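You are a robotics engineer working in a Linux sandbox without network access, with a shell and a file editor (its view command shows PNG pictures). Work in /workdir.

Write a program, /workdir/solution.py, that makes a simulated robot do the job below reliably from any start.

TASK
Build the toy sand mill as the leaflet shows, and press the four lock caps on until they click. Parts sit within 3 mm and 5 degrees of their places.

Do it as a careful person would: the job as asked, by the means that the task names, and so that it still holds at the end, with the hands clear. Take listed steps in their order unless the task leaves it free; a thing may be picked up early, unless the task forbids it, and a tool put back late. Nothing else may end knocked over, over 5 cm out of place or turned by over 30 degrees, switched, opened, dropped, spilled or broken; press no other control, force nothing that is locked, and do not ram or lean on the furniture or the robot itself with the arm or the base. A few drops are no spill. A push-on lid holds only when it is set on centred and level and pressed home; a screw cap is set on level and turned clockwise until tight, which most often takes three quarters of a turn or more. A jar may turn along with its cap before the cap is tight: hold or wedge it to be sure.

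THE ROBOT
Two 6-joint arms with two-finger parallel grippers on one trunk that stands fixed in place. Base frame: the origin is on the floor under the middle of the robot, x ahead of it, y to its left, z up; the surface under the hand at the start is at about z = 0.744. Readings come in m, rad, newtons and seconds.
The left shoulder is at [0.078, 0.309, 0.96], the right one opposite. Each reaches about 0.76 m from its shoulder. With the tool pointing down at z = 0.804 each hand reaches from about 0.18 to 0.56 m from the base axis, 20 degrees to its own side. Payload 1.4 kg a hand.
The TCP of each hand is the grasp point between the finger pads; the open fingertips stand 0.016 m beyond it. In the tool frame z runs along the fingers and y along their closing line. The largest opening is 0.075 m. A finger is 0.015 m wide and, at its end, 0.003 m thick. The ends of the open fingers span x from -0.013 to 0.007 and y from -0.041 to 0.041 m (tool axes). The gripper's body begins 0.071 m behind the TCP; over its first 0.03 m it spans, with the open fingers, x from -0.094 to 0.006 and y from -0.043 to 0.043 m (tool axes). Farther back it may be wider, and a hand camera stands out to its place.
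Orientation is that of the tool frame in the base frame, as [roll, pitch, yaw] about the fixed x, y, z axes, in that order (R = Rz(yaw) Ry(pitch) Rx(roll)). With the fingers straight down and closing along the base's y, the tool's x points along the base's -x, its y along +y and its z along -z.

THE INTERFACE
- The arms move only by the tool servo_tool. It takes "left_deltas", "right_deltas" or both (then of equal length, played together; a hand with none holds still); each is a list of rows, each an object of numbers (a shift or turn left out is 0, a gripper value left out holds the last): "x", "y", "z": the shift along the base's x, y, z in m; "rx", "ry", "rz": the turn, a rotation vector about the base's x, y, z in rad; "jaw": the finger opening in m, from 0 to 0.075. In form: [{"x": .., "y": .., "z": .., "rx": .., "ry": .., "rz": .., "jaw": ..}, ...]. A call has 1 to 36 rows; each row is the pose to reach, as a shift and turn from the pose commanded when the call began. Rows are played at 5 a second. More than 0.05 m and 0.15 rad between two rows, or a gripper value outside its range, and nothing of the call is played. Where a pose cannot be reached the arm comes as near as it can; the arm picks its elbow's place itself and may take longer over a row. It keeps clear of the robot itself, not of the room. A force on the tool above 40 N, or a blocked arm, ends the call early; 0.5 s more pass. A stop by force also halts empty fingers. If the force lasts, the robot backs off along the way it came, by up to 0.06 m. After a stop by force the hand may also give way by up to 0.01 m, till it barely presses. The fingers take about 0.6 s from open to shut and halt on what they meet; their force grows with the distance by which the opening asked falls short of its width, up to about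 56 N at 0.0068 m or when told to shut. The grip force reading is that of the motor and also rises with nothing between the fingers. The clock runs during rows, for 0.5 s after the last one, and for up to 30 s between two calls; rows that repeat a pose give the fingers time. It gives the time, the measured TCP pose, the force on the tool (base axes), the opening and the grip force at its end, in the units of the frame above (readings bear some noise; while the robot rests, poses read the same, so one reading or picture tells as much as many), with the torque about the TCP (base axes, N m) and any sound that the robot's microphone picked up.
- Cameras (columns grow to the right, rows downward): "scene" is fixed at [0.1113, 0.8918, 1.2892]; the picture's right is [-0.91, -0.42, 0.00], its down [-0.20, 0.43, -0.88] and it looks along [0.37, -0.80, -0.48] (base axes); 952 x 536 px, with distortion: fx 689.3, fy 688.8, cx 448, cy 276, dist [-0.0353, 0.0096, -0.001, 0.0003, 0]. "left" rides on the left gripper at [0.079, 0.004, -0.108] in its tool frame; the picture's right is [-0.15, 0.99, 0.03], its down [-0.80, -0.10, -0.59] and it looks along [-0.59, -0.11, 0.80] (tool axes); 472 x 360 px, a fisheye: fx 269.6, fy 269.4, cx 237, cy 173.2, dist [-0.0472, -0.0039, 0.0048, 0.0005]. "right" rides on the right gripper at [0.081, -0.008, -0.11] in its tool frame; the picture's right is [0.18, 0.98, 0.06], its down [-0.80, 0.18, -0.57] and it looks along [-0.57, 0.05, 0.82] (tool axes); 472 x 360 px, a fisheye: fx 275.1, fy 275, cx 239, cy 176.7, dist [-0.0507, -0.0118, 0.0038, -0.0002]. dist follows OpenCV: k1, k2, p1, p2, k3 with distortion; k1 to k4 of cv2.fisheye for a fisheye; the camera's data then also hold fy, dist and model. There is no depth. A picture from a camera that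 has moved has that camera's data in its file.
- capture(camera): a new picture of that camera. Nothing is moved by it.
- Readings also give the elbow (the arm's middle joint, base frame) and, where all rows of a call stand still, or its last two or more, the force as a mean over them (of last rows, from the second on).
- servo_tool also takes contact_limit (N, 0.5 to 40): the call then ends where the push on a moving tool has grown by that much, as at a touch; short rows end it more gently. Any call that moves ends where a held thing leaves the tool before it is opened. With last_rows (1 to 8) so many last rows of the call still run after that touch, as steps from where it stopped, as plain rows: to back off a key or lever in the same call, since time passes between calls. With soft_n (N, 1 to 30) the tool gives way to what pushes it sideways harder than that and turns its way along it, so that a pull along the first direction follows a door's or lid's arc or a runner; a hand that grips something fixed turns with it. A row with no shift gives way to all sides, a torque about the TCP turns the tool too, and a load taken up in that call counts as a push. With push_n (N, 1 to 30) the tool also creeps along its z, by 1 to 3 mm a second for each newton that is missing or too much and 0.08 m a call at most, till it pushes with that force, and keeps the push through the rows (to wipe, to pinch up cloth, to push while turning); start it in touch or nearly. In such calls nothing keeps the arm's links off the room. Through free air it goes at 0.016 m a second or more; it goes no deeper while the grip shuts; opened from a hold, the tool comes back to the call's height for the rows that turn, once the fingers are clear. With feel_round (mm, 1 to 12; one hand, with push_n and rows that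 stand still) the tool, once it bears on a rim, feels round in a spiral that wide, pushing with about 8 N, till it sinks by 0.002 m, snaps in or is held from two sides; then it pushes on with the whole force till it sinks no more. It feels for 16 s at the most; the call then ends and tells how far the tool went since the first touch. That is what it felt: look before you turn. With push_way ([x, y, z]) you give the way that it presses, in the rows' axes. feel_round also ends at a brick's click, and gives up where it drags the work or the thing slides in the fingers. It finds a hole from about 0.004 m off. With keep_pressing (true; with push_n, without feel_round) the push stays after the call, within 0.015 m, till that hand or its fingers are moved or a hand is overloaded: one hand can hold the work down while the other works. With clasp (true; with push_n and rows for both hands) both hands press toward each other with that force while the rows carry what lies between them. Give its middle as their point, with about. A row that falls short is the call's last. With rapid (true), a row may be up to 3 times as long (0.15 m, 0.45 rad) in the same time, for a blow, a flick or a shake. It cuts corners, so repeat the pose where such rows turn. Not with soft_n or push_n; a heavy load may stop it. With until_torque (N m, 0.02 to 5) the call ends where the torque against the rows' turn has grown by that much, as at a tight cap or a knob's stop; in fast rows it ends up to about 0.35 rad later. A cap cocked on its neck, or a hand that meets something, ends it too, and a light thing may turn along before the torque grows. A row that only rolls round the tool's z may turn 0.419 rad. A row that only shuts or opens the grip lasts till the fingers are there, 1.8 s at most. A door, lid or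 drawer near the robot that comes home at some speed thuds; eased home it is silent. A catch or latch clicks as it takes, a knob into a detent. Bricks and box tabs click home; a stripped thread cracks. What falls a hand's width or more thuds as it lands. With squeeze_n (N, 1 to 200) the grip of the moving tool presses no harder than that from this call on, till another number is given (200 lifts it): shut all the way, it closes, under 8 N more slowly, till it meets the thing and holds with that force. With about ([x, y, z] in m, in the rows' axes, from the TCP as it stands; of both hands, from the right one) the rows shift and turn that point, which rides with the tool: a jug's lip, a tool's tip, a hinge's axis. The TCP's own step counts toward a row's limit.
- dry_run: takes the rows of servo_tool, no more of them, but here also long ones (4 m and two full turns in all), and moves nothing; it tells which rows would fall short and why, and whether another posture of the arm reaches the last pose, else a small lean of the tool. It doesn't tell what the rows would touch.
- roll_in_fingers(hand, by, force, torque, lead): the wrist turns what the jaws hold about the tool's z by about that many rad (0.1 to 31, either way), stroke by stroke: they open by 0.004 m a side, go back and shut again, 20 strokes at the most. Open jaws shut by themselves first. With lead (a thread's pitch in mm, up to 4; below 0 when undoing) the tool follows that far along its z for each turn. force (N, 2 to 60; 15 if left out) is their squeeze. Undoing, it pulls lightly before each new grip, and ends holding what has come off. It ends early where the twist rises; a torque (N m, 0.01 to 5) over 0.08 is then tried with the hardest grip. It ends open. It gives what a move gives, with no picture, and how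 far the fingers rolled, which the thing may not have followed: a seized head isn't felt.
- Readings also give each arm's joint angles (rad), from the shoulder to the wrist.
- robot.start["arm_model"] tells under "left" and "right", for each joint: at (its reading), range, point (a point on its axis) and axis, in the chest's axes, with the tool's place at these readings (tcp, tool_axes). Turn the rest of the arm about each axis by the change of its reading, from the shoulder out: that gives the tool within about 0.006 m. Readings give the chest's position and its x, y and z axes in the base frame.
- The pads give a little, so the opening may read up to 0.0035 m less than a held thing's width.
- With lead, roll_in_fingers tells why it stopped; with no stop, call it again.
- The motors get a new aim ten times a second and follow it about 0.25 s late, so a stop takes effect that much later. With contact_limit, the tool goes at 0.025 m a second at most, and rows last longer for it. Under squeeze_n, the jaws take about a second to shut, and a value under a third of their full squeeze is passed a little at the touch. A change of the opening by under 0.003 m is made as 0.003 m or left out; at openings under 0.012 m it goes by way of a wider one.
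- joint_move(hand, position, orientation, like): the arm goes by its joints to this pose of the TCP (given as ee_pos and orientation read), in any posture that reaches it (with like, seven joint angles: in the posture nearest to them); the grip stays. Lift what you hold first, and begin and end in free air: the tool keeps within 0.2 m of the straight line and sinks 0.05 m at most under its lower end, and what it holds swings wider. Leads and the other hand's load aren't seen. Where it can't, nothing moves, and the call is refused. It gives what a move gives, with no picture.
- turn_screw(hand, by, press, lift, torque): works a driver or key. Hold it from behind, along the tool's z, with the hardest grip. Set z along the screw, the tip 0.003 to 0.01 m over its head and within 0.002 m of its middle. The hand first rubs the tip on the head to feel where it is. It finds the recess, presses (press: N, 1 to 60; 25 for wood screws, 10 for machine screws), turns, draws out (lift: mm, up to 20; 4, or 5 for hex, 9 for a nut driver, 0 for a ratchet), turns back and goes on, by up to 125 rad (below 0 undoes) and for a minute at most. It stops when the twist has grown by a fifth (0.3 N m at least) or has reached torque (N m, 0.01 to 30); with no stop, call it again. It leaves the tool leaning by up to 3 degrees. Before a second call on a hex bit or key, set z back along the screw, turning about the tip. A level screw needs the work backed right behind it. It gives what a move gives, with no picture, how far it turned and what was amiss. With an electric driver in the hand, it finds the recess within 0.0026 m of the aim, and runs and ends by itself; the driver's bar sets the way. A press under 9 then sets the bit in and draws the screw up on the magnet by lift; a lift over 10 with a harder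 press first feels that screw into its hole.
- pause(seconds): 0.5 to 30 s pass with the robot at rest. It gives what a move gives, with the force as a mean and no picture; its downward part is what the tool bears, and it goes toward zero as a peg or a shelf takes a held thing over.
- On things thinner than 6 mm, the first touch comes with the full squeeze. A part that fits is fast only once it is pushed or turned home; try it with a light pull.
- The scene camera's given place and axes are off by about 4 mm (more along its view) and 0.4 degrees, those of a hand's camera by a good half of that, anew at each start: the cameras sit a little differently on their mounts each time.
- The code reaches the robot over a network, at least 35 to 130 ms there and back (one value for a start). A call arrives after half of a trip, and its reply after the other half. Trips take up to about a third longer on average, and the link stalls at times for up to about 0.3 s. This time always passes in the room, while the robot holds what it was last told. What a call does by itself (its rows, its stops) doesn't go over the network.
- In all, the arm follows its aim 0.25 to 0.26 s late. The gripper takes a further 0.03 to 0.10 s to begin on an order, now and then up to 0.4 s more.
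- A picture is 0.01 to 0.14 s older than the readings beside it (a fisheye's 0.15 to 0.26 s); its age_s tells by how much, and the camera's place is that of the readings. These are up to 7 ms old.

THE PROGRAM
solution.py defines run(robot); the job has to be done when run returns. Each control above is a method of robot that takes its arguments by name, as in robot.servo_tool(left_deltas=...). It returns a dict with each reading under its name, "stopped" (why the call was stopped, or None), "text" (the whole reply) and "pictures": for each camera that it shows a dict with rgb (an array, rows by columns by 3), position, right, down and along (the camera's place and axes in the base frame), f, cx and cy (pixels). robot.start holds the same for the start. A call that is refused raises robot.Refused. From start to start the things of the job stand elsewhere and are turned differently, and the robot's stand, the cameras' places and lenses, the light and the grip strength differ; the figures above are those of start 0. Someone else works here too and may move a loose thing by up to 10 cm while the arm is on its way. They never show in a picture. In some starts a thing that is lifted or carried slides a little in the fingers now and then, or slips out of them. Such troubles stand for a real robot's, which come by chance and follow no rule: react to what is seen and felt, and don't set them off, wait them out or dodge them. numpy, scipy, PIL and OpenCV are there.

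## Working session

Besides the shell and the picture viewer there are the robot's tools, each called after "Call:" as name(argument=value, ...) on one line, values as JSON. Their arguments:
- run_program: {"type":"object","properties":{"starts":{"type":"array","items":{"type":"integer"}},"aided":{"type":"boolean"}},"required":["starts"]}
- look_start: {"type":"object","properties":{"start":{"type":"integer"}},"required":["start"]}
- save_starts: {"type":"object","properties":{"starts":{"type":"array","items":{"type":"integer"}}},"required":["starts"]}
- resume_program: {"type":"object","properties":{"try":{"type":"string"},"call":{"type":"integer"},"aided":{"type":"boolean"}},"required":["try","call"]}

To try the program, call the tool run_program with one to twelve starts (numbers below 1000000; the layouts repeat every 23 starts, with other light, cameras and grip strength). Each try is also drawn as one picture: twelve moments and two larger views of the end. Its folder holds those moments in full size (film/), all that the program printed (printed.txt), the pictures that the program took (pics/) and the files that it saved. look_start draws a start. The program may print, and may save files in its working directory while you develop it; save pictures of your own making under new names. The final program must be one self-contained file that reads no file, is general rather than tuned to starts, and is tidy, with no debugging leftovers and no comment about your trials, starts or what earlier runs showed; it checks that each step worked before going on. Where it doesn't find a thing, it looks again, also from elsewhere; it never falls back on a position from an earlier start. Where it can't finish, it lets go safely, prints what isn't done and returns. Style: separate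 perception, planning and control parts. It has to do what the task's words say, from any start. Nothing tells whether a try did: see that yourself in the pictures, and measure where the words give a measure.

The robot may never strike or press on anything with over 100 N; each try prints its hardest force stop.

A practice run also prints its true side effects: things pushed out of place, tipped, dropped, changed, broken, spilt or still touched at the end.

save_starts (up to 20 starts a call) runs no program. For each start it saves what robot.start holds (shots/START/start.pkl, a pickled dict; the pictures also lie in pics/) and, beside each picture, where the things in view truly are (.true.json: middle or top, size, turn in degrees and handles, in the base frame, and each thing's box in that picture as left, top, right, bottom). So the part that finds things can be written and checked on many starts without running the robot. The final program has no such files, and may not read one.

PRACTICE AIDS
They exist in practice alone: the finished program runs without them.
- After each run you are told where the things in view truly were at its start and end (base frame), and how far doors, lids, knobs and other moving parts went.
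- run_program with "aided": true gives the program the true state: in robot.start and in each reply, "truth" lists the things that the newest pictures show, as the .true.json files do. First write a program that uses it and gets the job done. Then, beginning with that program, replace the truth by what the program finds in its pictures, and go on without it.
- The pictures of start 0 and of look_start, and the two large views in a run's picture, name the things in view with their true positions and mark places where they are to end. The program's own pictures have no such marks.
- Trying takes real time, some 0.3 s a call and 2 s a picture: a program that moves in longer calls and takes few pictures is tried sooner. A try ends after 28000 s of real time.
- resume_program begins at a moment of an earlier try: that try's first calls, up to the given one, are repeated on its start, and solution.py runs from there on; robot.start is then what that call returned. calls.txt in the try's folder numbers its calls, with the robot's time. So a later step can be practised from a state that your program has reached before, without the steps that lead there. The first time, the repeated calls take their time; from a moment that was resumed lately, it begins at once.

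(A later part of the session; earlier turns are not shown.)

```bash
cd /workdir && cat src/e_plan.py
```

```text
# ======================================================================================
# Planning: where the parts belong
# ======================================================================================

class Seat:
    """A part's place in the mill: its spot over the base (mm), and the points of other seats that carry it."""

    ENTRY = {"short": PIN_HEIGHT, "tall": PIN_HEIGHT, "deck": PIN_HEIGHT, "cap": PIN_HEIGHT - DECK_THICKNESS,
             "big": 14.0, "small": 14.0, "hopper": COLLAR_TOP - DECK_THICKNESS, "sieve": HOPPER_HEIGHT - LEDGE_HEIGHT}
    TOLERANCE = (0.003, 0.003, math.radians(4))

    def __init__(self, kind, spot, anchors):
        self.kind, self.spot, self.anchors, self.part = kind, np.array(spot, float), anchors, None
        self.entry = self.ENTRY.get(kind, 0) * MM

    def nominal(self, world):
        return world.where(world.base) @ pose(self.spot * MM * world.scale)

    def actual(self, world):
        """The pose that fits the carrying parts as they really stand."""
        T, size = self.nominal(world), MM * world.scale
        if any(seat.part is None for seat, _ in self.anchors):
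            return T
        wanted = np.array([(x, y, self.spot[2]) - self.spot for _, (x, y) in self.anchors]) * size
        found = np.array([apply(inverse(T) @ world.where(seat.part), point + (self.spot - seat.spot) * size)
                          for (seat, _), point in zip(self.anchors, wanted)])
        a, b = wanted - wanted.mean(0), found - found.mean(0)
        turn = rot(EZ * math.atan2(np.cross(a, b)[:, 2].sum(), (a * b).sum() + 1e-9))
        return T @ pose(found.mean(0) - turn @ wanted.mean(0), turn)

    def offset(self, world, part):
        """How far a part is from this seat: sideways, in height and in angle, leaving out turns that don't matter."""
        T = inverse(self.actual(world)) @ world.where(part)
        axes = [1] if self.kind in WHEELS else [2] if self.kind in ROUND else [0, 1, 2]
        return np.array([np.linalg.norm(T[:2, 3]), abs(T[2, 3]), math.acos(min(np.abs(np.diag(T)[axes]).min(), 1))])

    def holds(self, world, part):
        return bool(np.all(self.offset(world, part) < self.TOLERANCE))

    def fill(self, part):
        self.part, part.built = part, True


def leaflet(base):
    """The seats in the order of the leaflet's steps."""
    ground = Seat("base", (0, 0, 0), [])
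    ground.part = base
    seats, below, z = [], {1: ground, -1: ground}, PLATE_HEIGHT
    for frame, wheel in zip(FRAMES, WHEELS):
        below = {j: Seat(frame, (0, j * PIN_Y, z), [(below[j], (i * PIN_X, j * PIN_Y)) for i in (1, -1)]) for j in below}
        axle = Seat(wheel, (0, 0, z + BAR_TOP[frame] + AXLE_RADIUS), [(below[j], (0, j * PIN_Y)) for j in below])
        seats += [below[1], below[-1], axle]
        z += POST_HEIGHT[frame]
    pins = [(below[j], (i * PIN_X, j * PIN_Y)) for i, j in CORNERS]
    deck = Seat("deck", (0, 0, z), pins)
    caps = [Seat("cap", (x, y, z + DECK_THICKNESS), [(frame, (x, y))]) for frame, (x, y) in pins]
    hopper = Seat("hopper", (0, 0, z + DECK_THICKNESS + 1.5), [(deck, (0, 0))])
    return seats + [deck] + caps + [hopper, Seat("sieve", hopper.spot + LEDGE_HEIGHT * EZ, [(hopper, (0, 0))])]


# ======================================================================================
# Planning: room to move
# ======================================================================================

class Obstacles:
    """The table, the robot's trunk and some parts at given poses, as points."""

    FAR = 0.03
    TRUNK = np.array([(x, y, z) for y in np.arange(-0.44, 0.441, 0.01)
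                      for x, z in [(0.16, 0.78), (0.16, 0.8), (0.16, 0.82), (0.16, 0.84)]
                      + [(x, 0.86) for x in np.arange(0.06, 0.161, 0.02)]])

    def __init__(self, world, scene):
        self.world, self.table = world, world.table_height
        self.points = np.vstack([self.TRUNK] + [apply(T, part.shape.skin * world.scale) for part, T in scene])
        self.tree = cKDTree(self.points)

    def distance(self, shape, T, scale=1.0):
        near = self.tree.query_ball_point(apply(T, shape.centre * scale), shape.radius * scale + self.FAR)
        local = apply(inverse(T), self.points[near]) / scale
        local = local[((local > shape.low - self.FAR) & (local < shape.high + self.FAR)).all(1)]
        return min(shape.distance(local).min() * scale, self.FAR) if len(local) else self.FAR

    def height(self, shape, T, scale=1.0):
        return (shape.corners @ T[2, :3]).min() * scale + T[2, 3] - self.table

    def finger_room(self, tool, opening):
        return min(self.distance(SHAPES["finger+"], tool @ pose(EY * opening / 2)),
                   self.distance(SHAPES["finger-"], tool @ pose(-EY * opening / 2)))

    def finger_height(self, tool, opening):
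        return min(self.height(SHAPES["finger+"], tool @ pose(EY * opening / 2)),
                   self.height(SHAPES["finger-"], tool @ pose(-EY * opening / 2)))

    def room(self, hand, tool, opening, q=None):
        """The least distance between the arm and the obstacles; its bulky bodies count as 4 mm nearer."""
        arm = self.world.arms[hand]
        read, points, _ = arm.kin.chain(arm.true_joints(tool) if q is None else q)
        elbow, wrist, centre = apply(tool @ inverse(read), points[2:5])
        bodies = [("palm", tool), ("bracket", tool), ("wrist", pose(wrist, turning(EZ, centre - wrist))),
                  ("link", pose(elbow, turning(EZ, wrist - elbow)))]
        bulk = min(min(self.distance(SHAPES[kind], T) - 0.004, self.height(SHAPES[kind], T)) for kind, T in bodies)
        return min(bulk, self.finger_room(tool, opening))


def joint_line(a, b, step=0.07):
    return list(np.linspace(a, b, int(np.abs((b - a) * [1, 1, 1, 0.7, 0.6, 0.5]).max() / step) + 2)[1:])


def route(world, hand, goal, opening):
    """Joint angles along a way to the goal's joint angles: up, across and down, as low as is safe."""
    arm, start = world.arms[hand], world.postures[hand].joints
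    obstacles = Obstacles(world, [(part, T) for part, T in world.scene() if part.holder != hand])
    load = [(part.shape, part.node.guess().T) for part in world.known() if part.holder == hand]

    def room(q):
        tool = arm.tool(q).T
        rooms = [obstacles.room(hand, tool, opening, q), tool[2, 3] - (0.02 if load else 0.11) - obstacles.table]
        for shape, T in load:
            rooms += [obstacles.distance(shape, tool @ T, world.scale), obstacles.height(shape, tool @ T, world.scale)]
        return min(rooms)

    def rise(q, height):
        way, T = [q], arm.kin.forward(q)
        while T[2, 3] < height - 0.01:
            T = shifted(T, 0.02 * EZ)
            way.append(arm.kin.nearest(T))
        return way

    best = (-np.inf, None)
    lowest = min(arm.kin.forward(q)[2, 3] for q in (start, goal))
    for height in np.arange(lowest, max(lowest, obstacles.table + 0.36) + 0.01, 0.04):
        up, down = rise(start, height), rise(goal, height)[::-1]
        across = joint_line(up[-1], down[0])
        least = min(room(q) for q in [up[-1]] + across)
        best = max(best, (least, up[1:] + across + down[1:]), key=lambda b: b[0])
        if least > 0.022:
            break
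    return best[1]


def viewpoints(world, spot, distance, parked):
    """Up to two hands with tool poses from which their cameras see a spot from near by and from different sides."""
    obstacles, views = Obstacles(world, world.scene()), []
    for hand, swing, tilt, extra in itertools.product(HANDS, (-0.9, -0.45, 0, 0.45, 0.9), (-0.3, 0, 0.25, 0.5, 0.75),
                                                      (0, 0.05, 0.12, 0.22)):
        arm = world.arms[hand]
        x, y, _ = spot - arm.kin.origin
        turn = rot(EZ * (math.atan2(y, x) + swing)) @ rot(EY * (math.pi - tilt))
        T = pose(spot - turn @ [-0.03, 0, distance + extra], turn)
        if (T[0, 3] > 0.2 and T[2, 3] > obstacles.table + 0.12 and arm.slack(arm.true_joints(T)) > 0.15
                and obstacles.room(hand, T, WIDEST) > 0.024):
            views.append((6 * extra + abs(tilt - 0.3) + 0.5 * (hand in parked), hand, T, turn @ [-0.4, 0, 0.9]))
    pairs = itertools.combinations(views, 2)
    return [view[1:3] for view in min(pairs, key=lambda p: p[0][0] + p[1][0] + p[0][3] @ p[1][3], default=views)]


# ======================================================================================
# Planning: how to hold a part, and where to take it
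# ======================================================================================

PICK_SLACK, RELEASE_SLACK, WIDEST, PAD_GIVE = 0.02, 0.011, 0.075, 0.001
TILTS = np.radians([-45, -37, -30, -22, -12, 0, 10, 20, 30, 38, 45, 50, 55, 60, 64, 68, 72, 76, 80])
Handle = collections.namedtuple("Handle", "point axis is_round width overlap cost skews", defaults=[(0,)])
Move = collections.namedtuple("Move", "cost part hand hold goal action")


class Hold(collections.namedtuple("Hold", "T width cost way seated")):
    """The tool's pose in a part's frame before and after the fingers shut, and the side that it comes from.
    Without a width, the shut fingers only press on the part."""

    def opening(self, slack):
        return min(self.width + slack, WIDEST) if self.width else 0.0


def handles(kind):
    """Places to grip, in mm. The fingertips go past the point by the overlap."""
    if kind == "base":
        for i, j in CORNERS:
            yield Handle((i * PIN_X, j * PIN_Y, PLATE_HEIGHT + 7), EZ, True, 2 * PIN_RADIUS, 4.5, 0)
    elif kind in FRAMES:
        yield Handle((0, 0, BAR_TOP[kind] - 6), EY, False, 9.5, 11, 0)
        for side in (1, -1):
            yield Handle((side * PIN_X, 0, POST_HEIGHT[kind] - 12), EZ, True, 2 * POST_RADIUS, 7, 2)
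            yield Handle((side * PIN_X, 0, POST_HEIGHT[kind] + 7), EZ, True, 2 * PIN_RADIUS, 5.5, 12)
    elif kind in WHEELS:
        yield Handle((0, 0, 0), EY, False, 2 * DRUM_HALF, -5 - DRUM_RADIUS[kind] / 4, 0)
        for side in (1, -1):
            yield Handle((0, side * 38, 0), EY, True, 2 * AXLE_RADIUS, 8, 8, (0, 0.4, -0.4))
    elif kind == "hopper":
        yield Handle((0, 0, SPOUT_HEIGHT / 2), EZ, True, 2 * SPOUT_RADIUS, 4, 3)
        for way in level(unit(circle(1, 24)), 0):
            yield Handle((HOPPER_RADIUS - 1) * way + HOPPER_HEIGHT * EZ, way, False, HOPPER_WALL, 4.2, 0)
    elif kind == "sieve":
        yield Handle((0, 0, 15), EZ, True, 2 * KNOB_RADIUS, 8.5, 0)
        yield Handle((0, 0, 1), EZ, True, 2 * SIEVE_RADIUS, 8, 3)
    elif kind == "cap":
        yield Handle((0, 0, 8), EZ, True, 2 * CAP_RADIUS, 5.7, 0)
        yield Handle((0, 0, CAP_HEIGHT / 2), EZ, False, CAP_HEIGHT, 6.5, 3)
    else:
        yield Handle((0, 0, COLLAR_TOP - 4), EZ, True, 2 * COLLAR_RADIUS, 8.5, 0)


def tool_turn(line, up, tilt):
    """Tool axes with this closing line, tilted about it from pointing down; and that downward direction."""
    down = unit(line * (up @ line) - up)
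    back, cos, sin = skew(line) @ down, math.cos(tilt), math.sin(tilt)
    return np.array([cos * back + sin * down, line, cos * down - sin * back]).T, down


def holds(kind, up, scale):
    """Ways to hold a part with a level closing line; up is given in the part's frame."""
    found = []
    for point, axis, is_round, width, overlap, cost, skews in handles(kind):
        if not is_round:
            lines = [axis, -axis] if abs(axis @ up) < 0.4 else []
        elif abs(axis @ up) > 0.9:
            lines = [rot(axis * k * math.pi / 12) @ EX for k in range(24)]
        else:
            lines = [unit(np.cross(axis, up)) * side for side in (1, -1)]
        point, way = np.array(point) * scale * MM, EZ if width == HOPPER_WALL else up
        for line, tilt in itertools.product(lines, TILTS):
            R, down = tool_turn(line, way, tilt)
            sink = overlap - 6 * math.cos(tilt) - TIP_HALF * abs(math.sin(tilt))
            tip = overlap * R[:, 2] if overlap < 0 else 6 * R[:, 2] + sink * down
            T = pose((tip - TIP_LENGTH * R[:, 2]) * MM, R)
            hold = Hold(pose(point) @ T, width * MM * scale, cost, way, pose(point) @ T)
            found += [hold._replace(T=pose(point, rot(up * angle)) @ T, cost=cost + 15 * abs(angle)) for angle in skews]
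    return found


def touches(kind, up, scale):
    """Ways to press the shut fingertips on the top of a low part."""
    if kind in ("deck", "sieve") and up[2] > 0.9:
        points = level(circle(40, 12), DECK_THICKNESS) if kind == "deck" else level(circle(24, 12), 2.3)
    elif kind == "cap":
        points = [CAP_HEIGHT * EZ if up[2] > 0.9 else 6 * EZ + CAP_RADIUS * up]
    elif kind in FRAMES and up[2] < 0.5:
        points = [(x, 0, z) + POST_RADIUS * up for x in (PIN_X, -PIN_X) for z in (8, POST_HEIGHT[kind] - 8)]
    else:
        points = []
    found, side = [], unit(np.cross(up, EX))
    for k, tilt, roll in itertools.product(range(24), TILTS[TILTS > 0.7], (0, math.pi / 2, -math.pi / 2)):
        R = tool_turn(rot(up * k * math.pi / 12) @ side, up, tilt)[0]
        corner = R @ [TIP_HALF if roll == 0 else 2.8, 0, TIP_LENGTH]
        for point in points:
            T = pose((point * scale - corner) * MM, R @ rot(EZ * roll))
            found.append(Hold(T, 0.0, 0.0, up, T))
    return found


class Planner:
    """Plans moves for one part, held or not, in a scene: a list of parts with their poses."""

    RELAY_COST, DRAG = 2.0, 0.05
    RIGHTING = {"cap": (0, 12, 25), "hopper": (0, 12), "sieve": (40, 60)}

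    def __init__(self, world, part, scene):
        self.world, self.part, self.T = world, part, world.where(part)
        self.others = Obstacles(world, [(other, T) for other, T in scene if other is not part])
        self.own = Obstacles(world, [(part, np.eye(4))])
        self.rooms, self.fits = {}, {}
        if part.holder in HANDS:
            T = inverse(part.node.guess().T)
            hold = Hold(T, world.postures[part.holder].gap + PAD_GIVE, 0.0, EZ, T)
            self.hands, self.options, self.fits[T.tobytes()] = [part.holder], [hold], True
        else:
            self.hands, self.options = HANDS, holds(part.kind, self.T[2, :3], world.scale)

    @property
    def upright(self):
        return lean_of(self.part.kind, self.T) < 0.4

    def effort(self, hand, tools, weight=1.0):
        """The cost of reaching a stack of tool poses from above; it grows near limits and with odd tilts."""
        arm = self.world.arms[hand]
        q = arm.true_joints(tools)
        slack = np.minimum(arm.slack(q), arm.slack(arm.true_joints(pose(0.025 * weight * EZ) @ tools)) + 0.02)
        tilt = np.degrees(np.arctan2(-tools[..., 2, 0], -tools[..., 2, 2]))
        cost = (np.maximum(0.35 - slack, 0) / 0.2) ** 2 + weight * ((tilt - 20) / 22) ** 2 + 0.1 * q[..., 5] ** 2
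        cost += 0.5 * q[..., 4] ** 2 + 2 * np.maximum(q[..., 2] - 2.3, 0) + 0.4 * np.maximum(1.3 - q[..., 2], 0)
        return np.where(slack > 0.06, cost, np.inf)

    def squeeze(self, hand, hold, place, slack):
        """The cost of how narrow it is around the arm with this hold on the part at this pose."""
        if hold.seated.tobytes() not in self.fits:
            fingers = self.own.finger_room(hold.seated, hold.opening(0.005)) + 0.0015 * (hold.width == 0)
            self.fits[hold.seated.tobytes()] = fingers > 0.0005 and self.own.distance(SHAPES["palm"], hold.seated) > 0.002
        tool, opening = place @ hold.T, hold.opening(slack)
        if not self.fits[hold.seated.tobytes()] or self.others.finger_height(tool, opening) < 0.001:
            return np.inf
        key = (hand, slack, (tool.round(4) + 0.0).tobytes())
        if key not in self.rooms:
            room = np.inf
            for lift in (0.004, 0.022, 0.045):
                if room > 0.002:
                    room = min(room, self.others.room(hand, shifted(tool, lift * EZ), opening))
            self.rooms[key] = room
        room = self.rooms[key]
        return (max(0.01 - room, 0) / 0.004) ** 2 if room > 0.002 else np.inf

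    def best_holds(self, hands, options, places, count):
        """Each hand's cheapest holds that work at all places, as (cost, hand, hold, which alternative pose).
        A place is (its alternative poses, finger slack, weight)."""
        tools = [poses[:, None] @ np.reshape([hold.T for hold in options], (-1, 4, 4)) for poses, _, _ in places]
        best = []
        for hand in hands:
            found = []
            bound = sum(self.effort(hand, t, weight) + weight * np.array([hold.cost for hold in options])
                        for t, (_, _, weight) in zip(tools, places))
            for variant, index in zip(*np.unravel_index(np.argsort(bound, axis=None), bound.shape)):
                cost = bound[variant, index]
                if cost >= (found[-1][0] if len(found) == count else np.inf):
                    break
                for poses, slack, _ in places:
                    if cost < np.inf:
                        cost += self.squeeze(hand, options[index], poses[variant % len(poses)], slack)
                if cost < np.inf:
                    found = sorted(found + [(cost, hand, options[index], variant)], key=lambda f: f[0])[:count]
            best += found
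        return sorted(best, key=lambda f: f[0])

    def picks(self, count, options=None, places=()):
        """The best holds where the part is that also work at some further places."""
        options = self.options if options is None else options
        if self.part.holder not in HANDS:
            places = [(self.T[None], PICK_SLACK, 0.3), *places]
        return self.best_holds(self.hands, options, places, count) if places else [(0, self.hands[0], options[0], 0)]

    def endings(self, T):
        """The best holds for fitting the part at this pose."""
        options = [hold for hold in holds(self.part.kind, EZ, self.world.scale) if hold.cost < 5]
        return self.best_holds(HANDS, options, [(T[None], RELEASE_SLACK, 1.0)], 4)

    def to_seat(self, T, spots, regrip):
        """The first move of the cheapest way to this pose: straight there, or by a new grip on the way."""
        goals, options = T @ symmetries(self.part.kind), [hold for hold in self.options if hold.cost < 5]
        moves = [Move(cost + 99 * regrip, self.part, hand, hold, goals[variant], "fit")
                 for cost, hand, hold, variant in self.picks(1, options, [(goals, RELEASE_SLACK, 1.0)])]
        if not moves or moves[0].cost > self.RELAY_COST + 0.5:
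            moves.append(self.relay(self.picks(4), self.endings(T), spots))
        return cheapest(moves)

    def right(self, spots):
        """A move that stands a fallen part up, tips it a step toward that, or lays it where that can be done."""
        kind, up = self.part.kind, self.T[2, :3]
        natural = unit(up * [1, 0, 1]) if kind in WHEELS else EZ
        axis = unit(np.cross(up + 0.01 * EY, natural))
        leans = (95,) if kind == "hopper" and up[2] < -0.5 else self.RIGHTING.get(kind, (0,))
        moves, usable = [], []
        for index, lean in enumerate(leans):
            rest = self.resting(turning(natural, EZ) @ rot(axis * math.radians(lean)))
            usable = [hold for hold in self.options if self.clears_table(rest @ hold.seated, hold)]
            move = self.relay(self.picks(8, usable), None, spots, rest[:3, :3]) if usable else None
            moves.append(move and move._replace(cost=move.cost + 0.5 * index))
        endings = [(hold.cost, hand, hold, 0) for hold in usable for hand in HANDS
                   if self.clears_table(self.T @ hold.T, hold)]
        return cheapest(moves) or self.relay(self.picks(4), endings, spots, self.T[:3, :3])

    def drag(self):
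        """A move that draws a part which is too far for a grip toward the arm."""
        options, moves = touches(self.part.kind, self.T[2, :3], self.world.scale), []
        for hand in HANDS:
            goal = shifted(self.T, self.DRAG * unit((self.world.arms[hand].kin.origin - self.T[:3, 3]) * [1, 1, 0]))
            moves.append(self.slide(goal, options, [hand]))
        return cheapest(moves)

    def slide(self, goal, options, hands):
        if self.others.distance(self.part.shape, goal, self.world.scale) < 0.008:
            return None
        places = [(self.T[None], PICK_SLACK, 0.3), (goal[None], RELEASE_SLACK, 0.3)]
        return cheapest(Move(cost, self.part, hand, hold, goal, "slide")
                        for cost, hand, hold, _ in self.best_holds(hands, options, places, 1))

    def clears_table(self, tool, hold):
        heights = [self.others.height(SHAPES[kind], tool) for kind in ("palm", "bracket")]
        return abs(tool[2, 1]) < 0.35 and min(heights + [self.others.finger_height(tool, hold.width)]) > 0.001

    def relay(self, starts, endings, spots, turn=None):
        """The cheapest move, if any, that takes the part by one of the starts and sets it down, upright or turned
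        like this, where one of the endings (None: any hold) can be taken."""
        stands, crowding = self.stands(spots, np.eye(3) if turn is None else turn)
        if not starts or not len(stands) or endings == []:
            return None
        turns = symmetries(self.part.kind)[::3 if self.part.kind in ROUND else 1] if turn is None else [np.eye(4)]
        legs = [(RELEASE_SLACK, [(cost, hand, hold._replace(T=hold.seated)) for cost, hand, hold, _ in starts]),
                (PICK_SLACK, [(cost, hand, hold._replace(T=T @ hold.T)) for cost, hand, hold, _ in endings or []
                              for T in turns])][:2 if endings else 1]
        costs = [np.array([cost + self.effort(hand, stands @ hold.T, 0.3) for cost, hand, hold in choices])
                 for _, choices in legs]
        bound, best = self.RELAY_COST + crowding + sum(leg.min(0) for leg in costs), None
        for index in np.argsort(bound)[:150]:
            cost, chosen = bound[index], [leg[:, index].argmin() for leg in costs]
            if cost >= (best.cost if best else np.inf):
                break
            for (slack, choices), choice in zip(legs, chosen):
                cost += self.squeeze(*choices[choice][1:], stands[index], slack)
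            best = cheapest([best, Move(cost, self.part, *starts[chosen[0]][1:3], stands[index], "relay")])
        return best

    def resting(self, turn):
        """The pose in which the part, turned like this, touches the table with its middle over the origin."""
        shape, scale = self.part.shape, self.world.scale
        x, y, _ = turn @ shape.centre * scale
        return pose([-x, -y, self.world.table_height - (shape.corners @ turn[2]).min() * scale], turn)

    def stands(self, spots, turn):
        """Poses in which the part could be set on the table, and the cost of their nearness to other things."""
        rest = self.resting(turn)
        radius = np.hypot(*apply(rest, self.part.shape.corners * self.world.scale).T[:2]).max()
        spots = spots[spots[:, 2] > radius + 0.015, :2]
        gaps = cKDTree(self.others.points[:, :2]).query(spots)[0] - radius
        spots, gaps = spots[gaps > 0.012], gaps[gaps > 0.012]
        to_mill = np.linalg.norm(spots - self.world.where(self.world.base)[:2, 3], axis=1)
        crowding = np.maximum(0.045 - gaps, 0) * 20 + np.maximum(0.16 + radius - to_mill, 0) * 10 + to_mill
        yaws = np.array([pose(turn=rot(EZ * yaw)) @ rest for yaw in np.radians(np.arange(0, 360, 20))])
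        stands = np.tile(yaws, (len(spots), 1, 1, 1))
        stands[..., :2, 3] += spots[:, None]
        return stands.reshape(-1, 4, 4), np.repeat(crowding, len(yaws))


def cheapest(moves):
    return min((move for move in moves if move and move.cost < np.inf), key=lambda move: move.cost, default=None)


class Foreman:
    """Chooses the next move: what has to be done ahead for later steps first, then the leaflet's next step."""

    BASE_SHIFT, BASE_TURN = 0.035, math.radians(22)

    def __init__(self, world, seats, spots):
        self.world, self.seats, self.spots = world, seats, spots
        self.helped, self.base_origin = collections.Counter(), None

    def next_move(self, seat, regrip):
        world, scene = self.world, self.world.scene()
        held = [part for part, _ in scene if part.holder in HANDS]
        if not held:
            move = self.base_move() or self.early_move()
            if move is not None:
                self.helped[move.part] += 1
                return move
        planners = [Planner(world, part, scene) for part in held or self.loose() if part.kind == seat.kind]
        planners = [planner for planner in planners if planner.part.holder is world.base] or planners
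        return cheapest(planner.to_seat(seat.actual(world), self.spots, regrip) if held or planner.upright
                        else planner.right(self.spots) for planner in planners)

    def loose(self):
        return [part for part in self.world.known() if not part.built]

    def future(self, base):
        """The steps to come with the base at this pose: each one's part, goal and the mill as it stands by then."""
        world, loose = self.world, self.loose()
        carry = base @ inverse(world.where(world.base))
        mill = [(part, carry @ T) for part, T in world.scene() if part.built]
        for seat in self.seats:
            part = next((part for part in loose if part.kind == seat.kind), None)
            if seat.part is None and part is not None:
                loose.remove(part)
                yield part, carry @ seat.nominal(world), mill
                mill = mill + [(part, carry @ seat.nominal(world))]

    def base_move(self):
        """Slide the bare base a little if some seat is hard or impossible to reach."""
        world, base = self.world, self.world.base
        if any(part.holder is base for part in world.known()) or self.helped[base] >= 3:
            return None

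        def hardest(T):
            return max(min([ending[0] for ending in Planner(world, part, mill).endings(goal)], default=99)
                       for part, goal, mill in self.future(T))

        origin = self.base_origin = world.where(base) if self.base_origin is None else self.base_origin
        now, planner, moves = hardest(world.where(base)), Planner(world, base, world.scene()), []
        for hand, share, turn in itertools.product(HANDS, (1, 0), (-1, 0, 1)) if now > 5 else ():
            way = unit((world.arms[hand].kin.origin - origin[:3, 3]) * [1, 1, 0])
            goal = moved(origin, np.r_[way * share * self.BASE_SHIFT, EZ * turn * self.BASE_TURN])
            move = planner.slide(goal, planner.options, HANDS)
            moves.append(move and move._replace(cost=hardest(goal) + 0.1 * move.cost))
        return cheapest(move for move in moves if move and move.cost < now - 1)

    def early_move(self):
        """Fetch a part that couldn't be taken when its turn comes."""
        steps = list(self.future(self.world.where(self.world.base)))
        for index, (part, _, mill) in enumerate(steps):
            waiting = [(other, self.world.where(other)) for other, _, _ in steps[index:] if other.kind != part.kind]
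            if not Planner(self.world, part, mill + waiting).picks(1):
                move = self.fetch(part, steps, self.spots, 2)
                if move is not None and self.helped[move.part] < 8:
                    return move
        return None

    def fetch(self, part, steps, spots, depth):
        """Bring a part to a handy place, or else take away something that is in the way of that."""
        world, scene = self.world, self.world.scene()
        goal, mill = next((goal, mill) for other, goal, mill in steps if other is part)
        planner, alone = Planner(world, part, scene), Planner(world, part, steps[0][2])
        if planner.picks(1):
            if not planner.upright:
                return planner.right(spots)
            return Planner(world, part, scene + mill).relay(planner.picks(4), Planner(world, part, mill).endings(goal), spots)
        wish = cheapest(Move(cost, part, hand, hold, alone.T, "relay") for cost, hand, hold, _ in alone.picks(1))
        if wish is None and planner.drag():
            return planner.drag()
        wish = wish or alone.drag()
        if wish is None or not depth:
            return None
        lane = np.linspace(alone.T[:2, 3], world.arms[wish.hand].kin.origin[:2], 30)[:12]
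        spots = spots[cKDTree(lane).query(spots[:, :2])[0] > 0.12]
        for other, _, _ in steps:
            obstacle = Obstacles(world, [(other, world.where(other))])
            room = min(min(obstacle.room(wish.hand, shifted(T @ wish.hold.T, 0.004 * EZ), wish.hold.opening(PICK_SLACK)),
                           obstacle.distance(part.shape, T, world.scale) - 0.006) for T in (alone.T, wish.goal))
            move = self.fetch(other, steps, spots, depth - 1) if other is not part and room <= 0.002 else None
            if move is not None:
                return move
        return None
```

```bash
cd /workdir && cat src/f_control.py src/h_run.py
```

```text
# ======================================================================================
# Control: moving soft, sticky arms
# ======================================================================================

class Setback(Exception):
    """Something didn't go as planned."""


class Arm:
    """Moves one arm. Each joint's command leads it by the lag that its friction causes, which is learnt."""

    STIFFNESS = np.array([80.0, 80.0, 80.0, 10.0, 10.0, 10.0])
    LAG_PER_TORQUE = np.array([0, 2.1, 2.1, 5, 5, 0]) * 0.001
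    SCATTER = np.array([2, 2.4, 3.2, 3.1, 3.1, 2.7]) * 0.001

    def __init__(self, rig, hand):
        self.rig, self.hand, self.model = rig, hand, rig.world.arms[hand]
        self.kin, start = self.model.kin, rig.robot.start
        self.commanded, self.joints = read_pose(start, hand), self.kin.joints(start)
        self.friction, self.bias, self.lessons = np.array([8, 6, 8, 13, 14, 14]) * 0.001, np.zeros(6), np.zeros(6)
        self.way, self.stuck, self.gripping = np.zeros(6), np.zeros(6), False
        self.read(start)

    def read(self, reply):
        joints = self.kin.joints(reply)
        travel = joints - self.joints
        self.way = np.clip(self.way + np.sign(travel) * np.maximum(np.abs(travel) - 0.001, 0) / 0.002, -1, 1)
        self.joints, self.gap = joints, reply[self.hand + "_finger_gap"]
        self.force = np.array(reply.get(self.hand + "_mean force") or reply[self.hand + "_force"])
        return Posture(joints, self.way, self.gap, self.gripping)

    @property
    def tool(self):
        return self.model.tool(self.joints, self.way).T

    def lead(self, q, way):
        return self.bias + way * (self.friction + self.LAG_PER_TORQUE * np.abs(self.model.weight_torques(q)))

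    def play(self, aims, jaw=None, **options):
        """Command these joint angles in turn."""
        poses, last = [self.commanded], self.kin.inverse(self.commanded)
        for aim in np.clip(aims, self.kin.LOW, self.kin.HIGH):
            step = difference(self.kin.forward(aim), poses[-1])
            count = int(max(np.linalg.norm(step[:3]) / 0.044, np.linalg.norm(step[3:]) / 0.135)) + 1
            poses += [self.kin.forward(q) for q in np.linspace(last, aim, count + 1)[1:]]
            last = aim
        for first in range(1, len(poses), 36):
            batch = poses[first:first + 36]
            rows = [dict(zip(("x", "y", "z", "rx", "ry", "rz"), difference(T, self.commanded).tolist())) for T in batch]
            if jaw is not None and not self.gripping:
                rows = [dict(row, jaw=float(min(jaw, WIDEST))) for row in rows]
            reply = self.rig.robot.servo_tool(**{self.hand + "_deltas": rows}, **options)
            clicked = self.rig.read(reply)
            self.commanded = read_pose(reply, self.hand) if reply["stopped"] else batch[-1]
            if reply["stopped"] and not clicked:
                raise Setback(reply["stopped"])

    def follow(self, path, jaw=None, free=True):
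        """Take the joints along these angles. A move through free air teaches the friction."""
        aims, way, turned_at, last = [], np.zeros(6), self.joints, self.joints
        for q in path:
            new_way = np.where(np.abs(q - last) > 1e-5, np.sign(q - last), way)
            turned_at, way = np.where(new_way != way, last, turned_at), new_way
            aims += [last + 0.8 * self.lead(last, way)] * (not aims) + [q + self.lead(q, way)]
            last = q
        begin = self.joints
        self.play(aims[:-1] + [aims[-1] + self.stuck * (self.stuck * way > 0)] * 2, jaw)
        still = free * (np.abs(last - begin) > 0.001) * (np.abs(self.joints - begin) < 0.4 * np.abs(last - begin))
        self.stuck = still * way * np.clip(self.stuck * way + 0.6 * self.SCATTER, 0.6 * self.SCATTER, 0.008)
        taught = free * (np.abs(last - turned_at) > 0.012)
        self.lessons += taught
        lesson = taught * np.clip(last - self.joints, -0.01, 0.01) * np.maximum(1 / (self.lessons + 3), 0.1)
        self.bias, self.friction = self.bias + lesson, self.friction + 0.7 * lesson * way

    def travel_to(self, q, jaw=None):
        """Go to these joint angles over everything, and ease in at the end."""
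        path = [self.joints] + route(self.rig.world, self.hand, q, max(self.gap, jaw or 0))
        first = [path[0] + share * (path[1] - path[0]) for share in (0.15, 0.45)] * (len(path) > 2)
        self.follow(first + path[1:-1] + [q + share * (path[-2] - q) for share in (0.45, 0.15, 0)], jaw)

    def travel(self, T, jaw=None):
        self.travel_to(self.model.joints_for(T), jaw)

    def bearing(self, q, force, focus):
        """How far the commands have to lead the joints for a point on the tool to press down with this force."""
        return -force * self.kin.jacobian(self.model.corrected(q, self.way)[0], focus)[2] / self.STIFFNESS

    def glide(self, T, pace=0.008, free=True, force=0.0):
        """Go straight and slowly to a near pose; with a force, the fingertips press down on the way."""
        start, step = self.tool, difference(T, self.tool)
        count = int(max(np.linalg.norm(step[:3]) / pace, np.linalg.norm(step[3:]) / 0.04)) + 2
        path = [self.model.joints_for(moved(start, step * share)) for share in np.linspace(0, 1, count + 1)]
        end = self.model.joints_for(T, np.sign(path[-1] - path[-2]))
        blend = np.linspace(self.joints - path[0], end - path[-1], count + 1)
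        self.follow([q + self.bearing(q, force, TIP_LENGTH * MM * EZ) for q in (path + blend)[1:]], free=free)

    def miss(self, T, focus):
        """Shift of a point on the tool, and turn, that are still needed to reach a pose."""
        return difference(T @ pose(focus), self.tool @ pose(focus))

    def nudge(self, T, focus, weights, free=True):
        """A small, exact move. Every joint that moves adds scatter, so only the joints that pay are used."""
        error, best = self.miss(T, focus), (np.inf, None)
        J = self.kin.jacobian(self.joints, focus) * weights[:, None]
        noise = (J ** 2).sum(0) * self.SCATTER ** 2
        for used in map(np.array, itertools.product((0, 1), repeat=6)):
            solve = np.linalg.solve((J * used).T @ (J * used) + 1e-5 * np.eye(6), (J * used).T)
            rest = J @ solve @ (error * weights) - error * weights
            if used.any():
                best = min(best, (rest @ rest + noise @ used, solve), key=lambda b: b[0])
        start, q = self.kin.forward(self.joints) @ pose(focus), self.joints
        for _ in range(3):
            q = q + best[1] @ (difference(moved(start, error), self.kin.forward(q) @ pose(focus)) * weights)
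        if self.kin.slack(q) < 0.03 or np.abs(q - self.joints).max() > 0.3:
            q = self.model.joints_for(T)
        self.follow(np.linspace(self.joints, q, int(np.linalg.norm(error[:3]) / 0.004) + 3)[1:], free=free)

    def settle(self, T, focus, weights, tolerance):
        """Nudge until the weighted miss is within the tolerance."""
        for _ in range(4):
            if np.linalg.norm(self.miss(T, focus) * weights) < tolerance:
                break
            self.nudge(T, focus, weights)
            dbg("     settle", self.miss(T, focus) * 1000)  # dev

    def press(self, force, focus, sink):
        """Press down through a point on the tool, and ease off. The force is plumb once that has sunk this far."""
        q = self.kin.inverse(shifted(self.kin.forward(self.joints), -sink * EZ))
        twists = np.outer([0.25, 0.5, 0.75, 1, 1, 1, 1, 0.6, 0.3, 0.1], self.bearing(q, force, focus))
        self.play([q + twist + self.lead(q, 0.7 * np.tanh(twist / 0.01)) for twist in twists])

    def grip(self):
        self.play([self.joints + self.bias] * 5, 0.0)
        self.gripping = True

    def open(self, opening):
        self.gripping = False
        self.play([self.joints + self.bias] * 3, opening)


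class Rig:
    """The robot's arms and cameras, tied to the world model."""

    def __init__(self, robot):
        self.robot, self.world, self.clicks = robot, World(robot.start), 0
        self.arms = {hand: Arm(self, hand) for hand in HANDS}
        self.read(robot.start)
        self.first_pictures = [Picture(hand, robot.start["pictures"][hand], self.world.postures) for hand in HANDS]

    def read(self, reply):
        """Take in a reply. Tells whether something clicked home."""
        self.world.advance({hand: arm.read(reply) for hand, arm in self.arms.items()})
        clicked = any(sound in str(reply.get("heard")) for sound in ("click", "snap"))
        self.clicks += clicked
        return clicked

    def snap(self, camera):
        return Picture(camera, self.robot.capture(camera=camera)["pictures"][camera], self.world.postures)


def run(robot):
    builder = Builder(robot)
    builder.build()
    builder.finish()
```

```bash
cd /workdir && cat src/g_task.py
```

```text
# ======================================================================================
# The job: looking around
# ======================================================================================

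class Scout:
    """Takes the cameras where they are needed, with one arm over the table at a time."""

    # Azimuth toward the robot's middle, reach, tilt and height of the tool.
    SURVEY = ((0.1, 0.26, 0.1, 0.24), (0.75, 0.28, 0.15, 0.24), (0.65, 0.42, 0.6, 0.24), (0.1, 0.4, 0.6, 0.24),
              (-0.5, 0.38, 0.5, 0.24))
    SEARCH = [(azimuth, reach, tilt, 0.29) for azimuth in (-1.0, -0.45, 0.1, 0.65, 1.1)
              for reach, tilt in ((0.22, 0.2), (0.44, 0.65))][:-1]
    PARKED = (-1.45, 0.2, 0.15, 0.27)

    def __init__(self, rig):
        self.rig, self.world = rig, rig.world
        self.parked, self.absences = set(), collections.Counter()

    def lookout(self, hand, azimuth, reach, tilt, height):
        yaw = rot(EZ * azimuth * (-1 if hand == "left" else 1))
        position = self.rig.arms[hand].kin.origin * [1, 1, 0] + yaw @ [reach, 0, self.world.table_height + height]
        return pose(position, yaw @ rot(EY * (math.pi - tilt)))

    def go(self, hand, lookout):
        arm = self.rig.arms[hand]
        arm.travel_to(arm.kin.inverse(self.lookout(hand, *lookout)), WIDEST)

    def park(self, hand):
        if hand not in self.parked:
            self.go(hand, self.PARKED)
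            self.parked.add(hand)

    def take_arm(self, hand):
        self.park(HANDS[hand == "left"])
        self.parked.discard(hand)
        return self.rig.arms[hand]

    def snap_from(self, hand, lookout):
        self.take_arm(hand)
        self.go(hand, lookout)
        return self.rig.snap(hand)

    def near_views(self, spot, distance):
        """A hand's picture of a spot and one of the scene; then the same from another side."""
        for hand, T in viewpoints(self.world, spot, distance, self.parked):
            self.take_arm(hand).travel(T, WIDEST)
            yield [self.rig.snap(hand), self.rig.snap("scene")]

    def survey(self):
        """Map the parts and calibrate the arms. Gives the spots of the table top."""
        world, rig = self.world, self.rig
        pictures = list(rig.first_pictures)
        for lookouts in (self.SURVEY, self.SEARCH):
            pictures += [self.snap_from(hand, lookout) for hand in HANDS for lookout in lookouts]
            self.park(HANDS[-1])
            pictures.insert(0, rig.snap("scene"))
            make_map(world, pictures)
            for picture in pictures: dbg_picture(rig, picture, [])  # dev
            dbg("missing", [p.kind for p in world.parts if not p.known], "scale %.4f" % world.scale)  # dev
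            if world.base.known:
                return Finder(world, pictures).table_top()
        raise Setback("the mill base isn't to be seen")

    def watch(self, cameras, parts):
        """Update the world from new pictures, and make sure that these parts are there."""
        pictures = [self.rig.snap(camera) for camera in cameras]
        lost = next(track(self.world, pictures, parts), None)
        for picture in pictures: dbg_picture(self.rig, picture, parts)  # dev
        for part, (count, share) in pictures[0].matches.items():
            if part.holder is None and not part.built and count >= 20:
                self.absences[part] = (self.absences[part] + 1) * (share < 0.15)
                part.known = self.absences[part] < 2
                if not part.known: dbg("   ABSENT", part.kind)  # dev
        if lost is not None:
            lost.known = False
            raise Setback(f"the {NAMES[lost.kind]} isn't where it was")

    def review(self, parts):
        """Look from two sides at where these parts were last. Gives those that aren't there."""
        world, verdicts = self.world, {part: [None if part.known else False] for part in parts}
        watched = [part for part in parts if part is world.base or not part.known]
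        for part in watched:
            part.known = True
        spots = np.array([world.where(part)[:3, 3] for part in parts])
        for pictures in self.near_views(spots.mean(0) + 0.02 * EZ, 0.15):
            list(track(world, pictures, watched))
            for picture in pictures: dbg_picture(self.rig, picture, parts)  # dev
            for part in parts:
                verdicts[part].append(shown(pictures, part))
        return [part for part in parts if False in verdicts[part] and True not in verdicts[part]]

    def examine(self, part, spot, pictures):
        """Look for a part near a spot on the table, on whichever side it lies. Adds to the pictures."""
        near = [picture for pair in self.near_views(np.r_[spot[:2], self.world.table_height], 0.13) for picture in pair]
        for picture in near:
            self.world.observe(picture)
        pictures += near
        T = Finder(self.world, near[:3] or pictures).find(part, LEANS[part.kind], 0.62)
        if T is not None:
            self.world.lay(part, T)
            for picture in near:
                self.world.observe(picture, [part])
        for picture in near: dbg_picture(self.rig, picture, [part])  # dev
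        dbg("   examined", part.kind, spot * 1000, part.known, self.world.where(part)[:3, 3] * 1000, round(self.world.where(part)[2, 2], 2))  # dev

    def search(self, part):
        """Look for a lost part from ever more places, beginning where it last was."""
        world, pictures = self.world, [self.rig.snap("scene")]
        world.observe(pictures[0])
        examined = [world.where(part)[:3, 3]]

        def detour(hand, lookout):
            aim = apply(self.lookout(hand, *lookout), [-0.05, 0, 0.3])
            return np.linalg.norm((aim - examined[0])[:2]) + 0.15 * (hand in self.parked)

        self.examine(part, examined[0], pictures)
        lookouts, self.absences[part] = list(itertools.product(HANDS, self.SEARCH)), 0
        while lookouts:
            T = world.where(part) if part.known else Finder(world, pictures).find(part, LEANS[part.kind], 0.55)
            if T is not None and np.linalg.norm((examined - T[:3, 3])[:, :2], axis=1).min() > 0.08 and len(examined) < 5:
                part.known = False
                examined.append(T[:3, 3])
                self.examine(part, T[:3, 3], pictures)
            if part.known:
                return
            lookouts.sort(key=lambda choice: -detour(*choice))
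            pictures.append(self.snap_from(*lookouts.pop()))
            world.observe(pictures[-1])
            dbg_picture(self.rig, pictures[-1], [])  # dev


# ======================================================================================
# The job: handling one part
# ======================================================================================

class Handler:
    """Picks up, slides, sets down and fits parts, and checks each of these."""

    EMPTY_GAP, DRAG_FORCE = 0.0004, 3.0
    DITHER = np.array([(0, 0, 0), (0, 0, 0), (0, 1, 0), (0, -1, 0), (1, 0, 0), (-1, 0, 0)]) * 0.0012
    FORCES = {"cap": (6, 14, 22, 30, 36), "short": (5, 10), "tall": (5, 10), "deck": (4, 8)}
    PADS = 0.01 * EZ

    def __init__(self, rig, scout):
        self.rig, self.world, self.scout = rig, rig.world, scout
        self.low_arm, self.picked_at = None, None

    def reach_for(self, arm, part, hold):
        """Bring the fingers to a hold, guided by the hand's camera."""
        target = lambda lift: self.world.where(part) @ shifted(hold.T, lift * hold.way)
        planned = target(0)
        arm.travel(target(0.045), hold.opening(PICK_SLACK))
        self.scout.watch([arm.hand], [part])
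        if apart(target(0), planned) > 0.008:
            raise Setback(f"the {NAMES[part.kind]} has moved")
        self.low_arm = arm
        arm.glide(target(0.002))
        self.scout.watch([arm.hand], [part])
        dbg("   seen", arm.miss(target(0), self.PADS) * 1000)  # dev
        if np.linalg.norm(arm.miss(target(0), self.PADS)[:3]) > 0.012:
            raise Setback(f"the fingers don't get to the {NAMES[part.kind]}")
        arm.settle(target(0), self.PADS, np.array([1, 1, 1.3, 0.04, 0.04, 0.03]), 0.0016)

    def grasp(self, arm, part, hold):
        self.picked_at = arm.tool
        arm.grip()
        dbg("   gap %.1f of %.1f" % (arm.gap * 1000, hold.width * 1000))  # dev
        if arm.gap < self.EMPTY_GAP or abs(arm.gap + PAD_GIVE - hold.width) > 0.004:
            part.known = False
            raise Setback(f"the fingers missed the {NAMES[part.kind]}")

    def pick(self, arm, part, hold):
        self.reach_for(arm, part, hold)
        aimed = self.world.where(part) @ hold.T
        self.grasp(arm, part, hold)
        across = arm.tool[:3, 1]
        centred = shifted(aimed, across * (across @ (arm.tool - aimed)[:3, 3]))
        self.world.attach(part, arm.hand, centred @ inverse(hold.seated), pivot=self.PADS)
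        self.rise(0.03)
        before = part.node.guess().T  # dev
        self.scout.watch([arm.hand, "scene"], [part])
        dbg("   in hand", difference(part.node.guess().T, before) * 1000, "gap %.1f" % (arm.gap * 1000))  # dev
        if apart(inverse(part.node.guess().T), hold.seated) > 0.009:
            raise Setback(f"the {NAMES[part.kind]} has shifted in the fingers")

    def slide(self, arm, part, hold, goal):
        """Move a part over the table, gripped or under the fingertips."""
        world = self.world
        self.reach_for(arm, part, hold)
        if hold.width:
            self.grasp(arm, part, hold)
        in_hand = inverse(arm.tool) @ world.where(part)
        arm.glide(goal @ inverse(in_hand), 0.004, free=False, force=0 if hold.width else self.DRAG_FORCE)
        world.lay(part, pose((arm.tool @ in_hand)[:3, 3], goal[:3, :3]), 4.0)
        if hold.width:
            arm.open(hold.opening(RELEASE_SLACK))
        self.rise()
        self.scout.watch([arm.hand, "scene"], [part])
        dbg("   slid", difference(world.where(part), goal) * 1000)  # dev

    def lower_and_open(self, arm, T):
        if np.linalg.norm((T - arm.tool)[:3, 3]) > 0.01:
            arm.travel(shifted(T, 0.025 * EZ))
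            self.low_arm = arm
            arm.glide(T, 0.005, free=False)
        self.low_arm = arm
        arm.open(arm.gap + PAD_GIVE + RELEASE_SLACK)

    def set_down(self, arm, part, goal):
        """A part that is let go leaning tips by itself, and has to be found anew."""
        world = self.world
        self.lower_and_open(arm, shifted(goal @ inverse(part.node.guess().T), -0.001 * EZ))
        world.lay(part, pose(world.where(part)[:3, 3], goal[:3, :3]))
        part.known = lean_of(part.kind, goal) < 0.05
        self.rise()
        if part.known:
            self.scout.watch([arm.hand], [part])

    def fit(self, arm, part, seat, turn):
        """Put the held part into its seat and let go. Tells whether it went in."""
        world = self.world
        watched = [part, world.base] + [below.part for below, _ in seat.anchors]
        watch = lambda: self.scout.watch([arm.hand, "scene"], watched)
        target = lambda offset: seat.actual(world) @ pose(offset) @ turn @ inverse(part.node.guess().T)
        arm.travel(target((seat.entry + 0.025) * EZ))
        planned = target(0 * EZ)
        for dither in self.DITHER:
            watch()
            if apart(target(0 * EZ), planned) > 0.008:
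                raise Setback(f"the {NAMES[part.kind]} or its seat has shifted")
            self.low_arm = arm
            if self.insert(arm, part, seat, lambda lift: target(dither + lift * EZ), watch):
                break
            arm.glide(shifted(arm.tool, 0.018 * EZ), free=False)
            self.shake(watched)
        else:
            return False
        T = world.where(part)
        if part.kind == "cap":
            seat.fill(part)
            T = seat.actual(world)
        world.attach(part, world.base, T, 2.0)
        self.shake(watched)
        arm.open(arm.gap + PAD_GIVE + RELEASE_SLACK)
        self.rise()
        watch()
        dbg("   RESULT", difference(world.where(part), seat.nominal(world) @ turn) * 1000, np.array(seat.offset(world, part)) * [1000, 1000, 57.3]); dbg_truth(self, part)  # dev
        return True

    def insert(self, arm, part, seat, target, watch):
        """Line the part up just over its seat, lower it and press. Tells whether it went home: a cap must click."""
        focus = part.node.guess().T[:3, 3]
        weights = np.array([1, 1, 0.3, 0.03, 0.03, 0.005 if part.kind in ROUND else 0.04])
        hover, clicks = seat.entry + 0.003, self.rig.clicks
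        arm.glide(target(hover + 0.001))
        for _ in range(4):
            arm.settle(target(hover), focus, weights, 0.0009)
            watch()
            dbg("   seen", arm.miss(target(hover), focus) * 1000)  # dev
            if np.linalg.norm(arm.miss(target(hover), focus) * weights) < 0.0012:
                break
        arm.nudge(target(0), focus, weights, free=False)
        dbg("   in", arm.miss(target(0), focus) * 1000, arm.force)  # dev
        height = lambda: -arm.miss(target(0), focus)[2]
        clicked = lambda: part.kind == "cap" and self.rig.clicks > clicks
        for force in self.FORCES.get(part.kind, (3,)):
            astray = np.linalg.norm(arm.miss(target(0), focus)[:2]) > 0.004
            if clicked() or astray or (force > 6 and height() > seat.entry - 0.003):
                return clicked()
            arm.press(force, focus, np.clip(height(), 0, 0.004))
            dbg("   push", force, arm.miss(target(0), focus) * 1000, arm.force)  # dev
            if part.kind != "cap" and height() < 0.002:
                break
        return clicked() if part.kind == "cap" else height() < min(0.0035, seat.entry / 2.5)

    @staticmethod
    def shake(parts):
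        """Parts that have touched each other may have moved a little."""
        for part in set(parts):
            part.node.loosen(part.play() * (0.25 if part.holder is None else 0.5))

    def rise(self, height=0.04):
        """Lift the hand that is down at the work, if there is one."""
        arm, self.low_arm = self.low_arm, None
        if arm is not None:
            arm.glide(shifted(arm.tool, height * EZ), free=False)

    def put_back(self):
        """Let go of what a hand holds, at the place that it was taken from."""
        for hand, arm in self.rig.arms.items():
            if arm.gripping:
                self.lower_and_open(arm, self.picked_at if arm.gap > self.EMPTY_GAP else arm.tool)
            for part in self.world.parts:
                if part.holder == hand:
                    self.world.lose(part)
        self.rise()

    def recover(self, seat):
        """After a setback: get clear of the work, and keep only a grip that is known to be good."""
        world = self.world
        for part in [part for part in world.parts if part.holder in HANDS]:
            arm = self.rig.arms[part.holder]
            if arm.gripping and arm.gap > self.EMPTY_GAP:
                self.rise()
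                if part.known:
                    return
            elif part.kind == seat.kind and np.linalg.norm((seat.actual(world) - world.where(part))[:2, 3]) < 0.02:
                world.attach(part, world.base, seat.actual(world), 3.0)
                part.known = False
        self.put_back()


# ======================================================================================
# The job: building the mill
# ======================================================================================

class Builder:
    """Works through the leaflet, one checked move at a time."""

    MOST_ROUNDS, MOST_SETBACKS = 110, 10

    def __init__(self, robot):
        self.rig = Rig(robot)
        self.world, self.scout = self.rig.world, Scout(self.rig)
        self.handler, self.seats = Handler(self.rig, self.scout), leaflet(self.world.base)
        self.foreman, self.regrip, self.inspected = None, False, False
        self.setbacks, self.vain_searches = collections.Counter(), collections.Counter()

    def open_seat(self):
        return next((seat for seat in self.seats if seat.part is None), None)

    def mill(self):
        return [part for part in self.world.parts if self.world.base in (part, part.holder)]

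    def attempt(self, action, *arguments):
        try:
            action(*arguments)
            return True
        except (Setback, self.rig.robot.Refused) as setback:
            print("Setback:", setback)
            dbg("SETBACK", setback)  # dev
            return False

    def build(self):
        for _ in range(self.MOST_ROUNDS):
            seat = self.open_seat()
            if self.inspected or self.setbacks[seat] >= self.MOST_SETBACKS:
                return
            self.setbacks[seat] += not self.attempt(self.work_toward, seat)

    def work_toward(self, seat):
        """Do the one thing that is due to get this seat filled, or with none left, to be sure of the mill."""
        self.handler.recover(seat)
        dbg_checkpoint(self)  # dev
        if self.foreman is None:
            self.foreman = Foreman(self.world, self.seats, self.scout.survey())
        elif seat is None or not all(part.known for part in self.mill()):
            self.inspect()
        elif self.missing(seat):
            self.search(self.missing(seat)[0])
        else:
            move, self.regrip = self.foreman.next_move(seat, self.regrip), False
            if move is None:
                self.handler.put_back()
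                self.doubt(seat.kind)
                raise Setback(f"no way is seen to fit a {NAMES[seat.kind]}")
            dbg_move(self, move)  # dev
            self.carry_out(move, seat)

    def missing(self, seat):
        """Lost parts that are worth a search now: once when they get lost, and again when their turn comes."""
        busy = any(self.world.held(hand) for hand in HANDS)
        return [part for part in self.world.parts
                if not (part.known or busy) and self.vain_searches[part] < 1 + (part.kind == seat.kind)]

    def search(self, part):
        self.scout.search(part)
        self.vain_searches[part] = 0 if part.known else self.vain_searches[part] + 1

    def doubt(self, kind):
        """Have the loose parts of this kind looked at again."""
        for part in self.world.known():
            part.known = part.built or part.kind != kind

    def carry_out(self, move, seat):
        handler, part, turn = self.handler, move.part, inverse(seat.actual(self.world)) @ move.goal
        arm = self.scout.take_arm(move.hand)
        if move.action == "slide":
            handler.slide(arm, part, move.hold, move.goal)
            return
        if part.holder != move.hand:
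            handler.pick(arm, part, move.hold)
        if move.action == "relay":
            handler.set_down(arm, part, move.goal)
        elif not handler.fit(arm, part, seat, turn):
            self.regrip = True
            raise Setback(f"the {NAMES[part.kind]} doesn't go in")
        elif seat.holds(self.world, part):
            seat.fill(part)
        elif not part.built:
            part.known = False
            raise Setback(f"the {NAMES[part.kind]} doesn't seem to sit right")

    def inspect(self):
        """Look the mill over. A part is taken to be gone only if nothing holds it down."""
        world = self.world
        self.handler.put_back()
        gone = self.scout.review(self.mill())
        dbg("   INSPECT gone", [p.kind for p in gone], [(s.kind, np.array(s.offset(world, s.part)) * [1000, 1000, 57.3]) for s in self.seats if s.part])  # dev
        if world.base in gone:
            world.base.known = False
            self.scout.search(world.base)
            raise Setback("the mill base has moved")
        due = self.open_seat()
        for seat in reversed(self.seats):
            held_down = seat.kind == "cap" or any(other.part and other.spot[2] > seat.spot[2] for other in self.seats)
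            if seat.part and not held_down and (seat.part in gone or not seat.holds(world, seat.part)):
                seat.part.built, seat.part = False, None
        for part in [part for part in self.mill() if not part.built]:
            if part in gone:
                world.lose(part)
            elif due is self.open_seat() and due.kind == part.kind != "cap" and due.holds(world, part):
                due.fill(part)
        self.inspected = self.open_seat() is None

    def finish(self):
        """Let go, take the hands clear, and tell how things stand."""
        def clear_away():
            self.handler.recover(self.open_seat())
            self.handler.put_back()
            for hand in HANDS:
                self.scout.park(hand)

        any(self.attempt(clear_away) for _ in range(3))
        undone = [NAMES[seat.kind] for seat in self.seats if seat.part is None]
        doubtful = [NAMES[seat.kind] for seat in self.seats if seat.part and not seat.holds(self.world, seat.part)]
        print("Not fitted: " + ", ".join(undone) if undone else "The sand mill is built, and all four caps clicked.")
        if doubtful:
            print("May not sit exactly in place: " + ", ".join(doubtful))
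        dbg("NOT DONE" if undone else "DONE", undone, doubtful)  # dev
```

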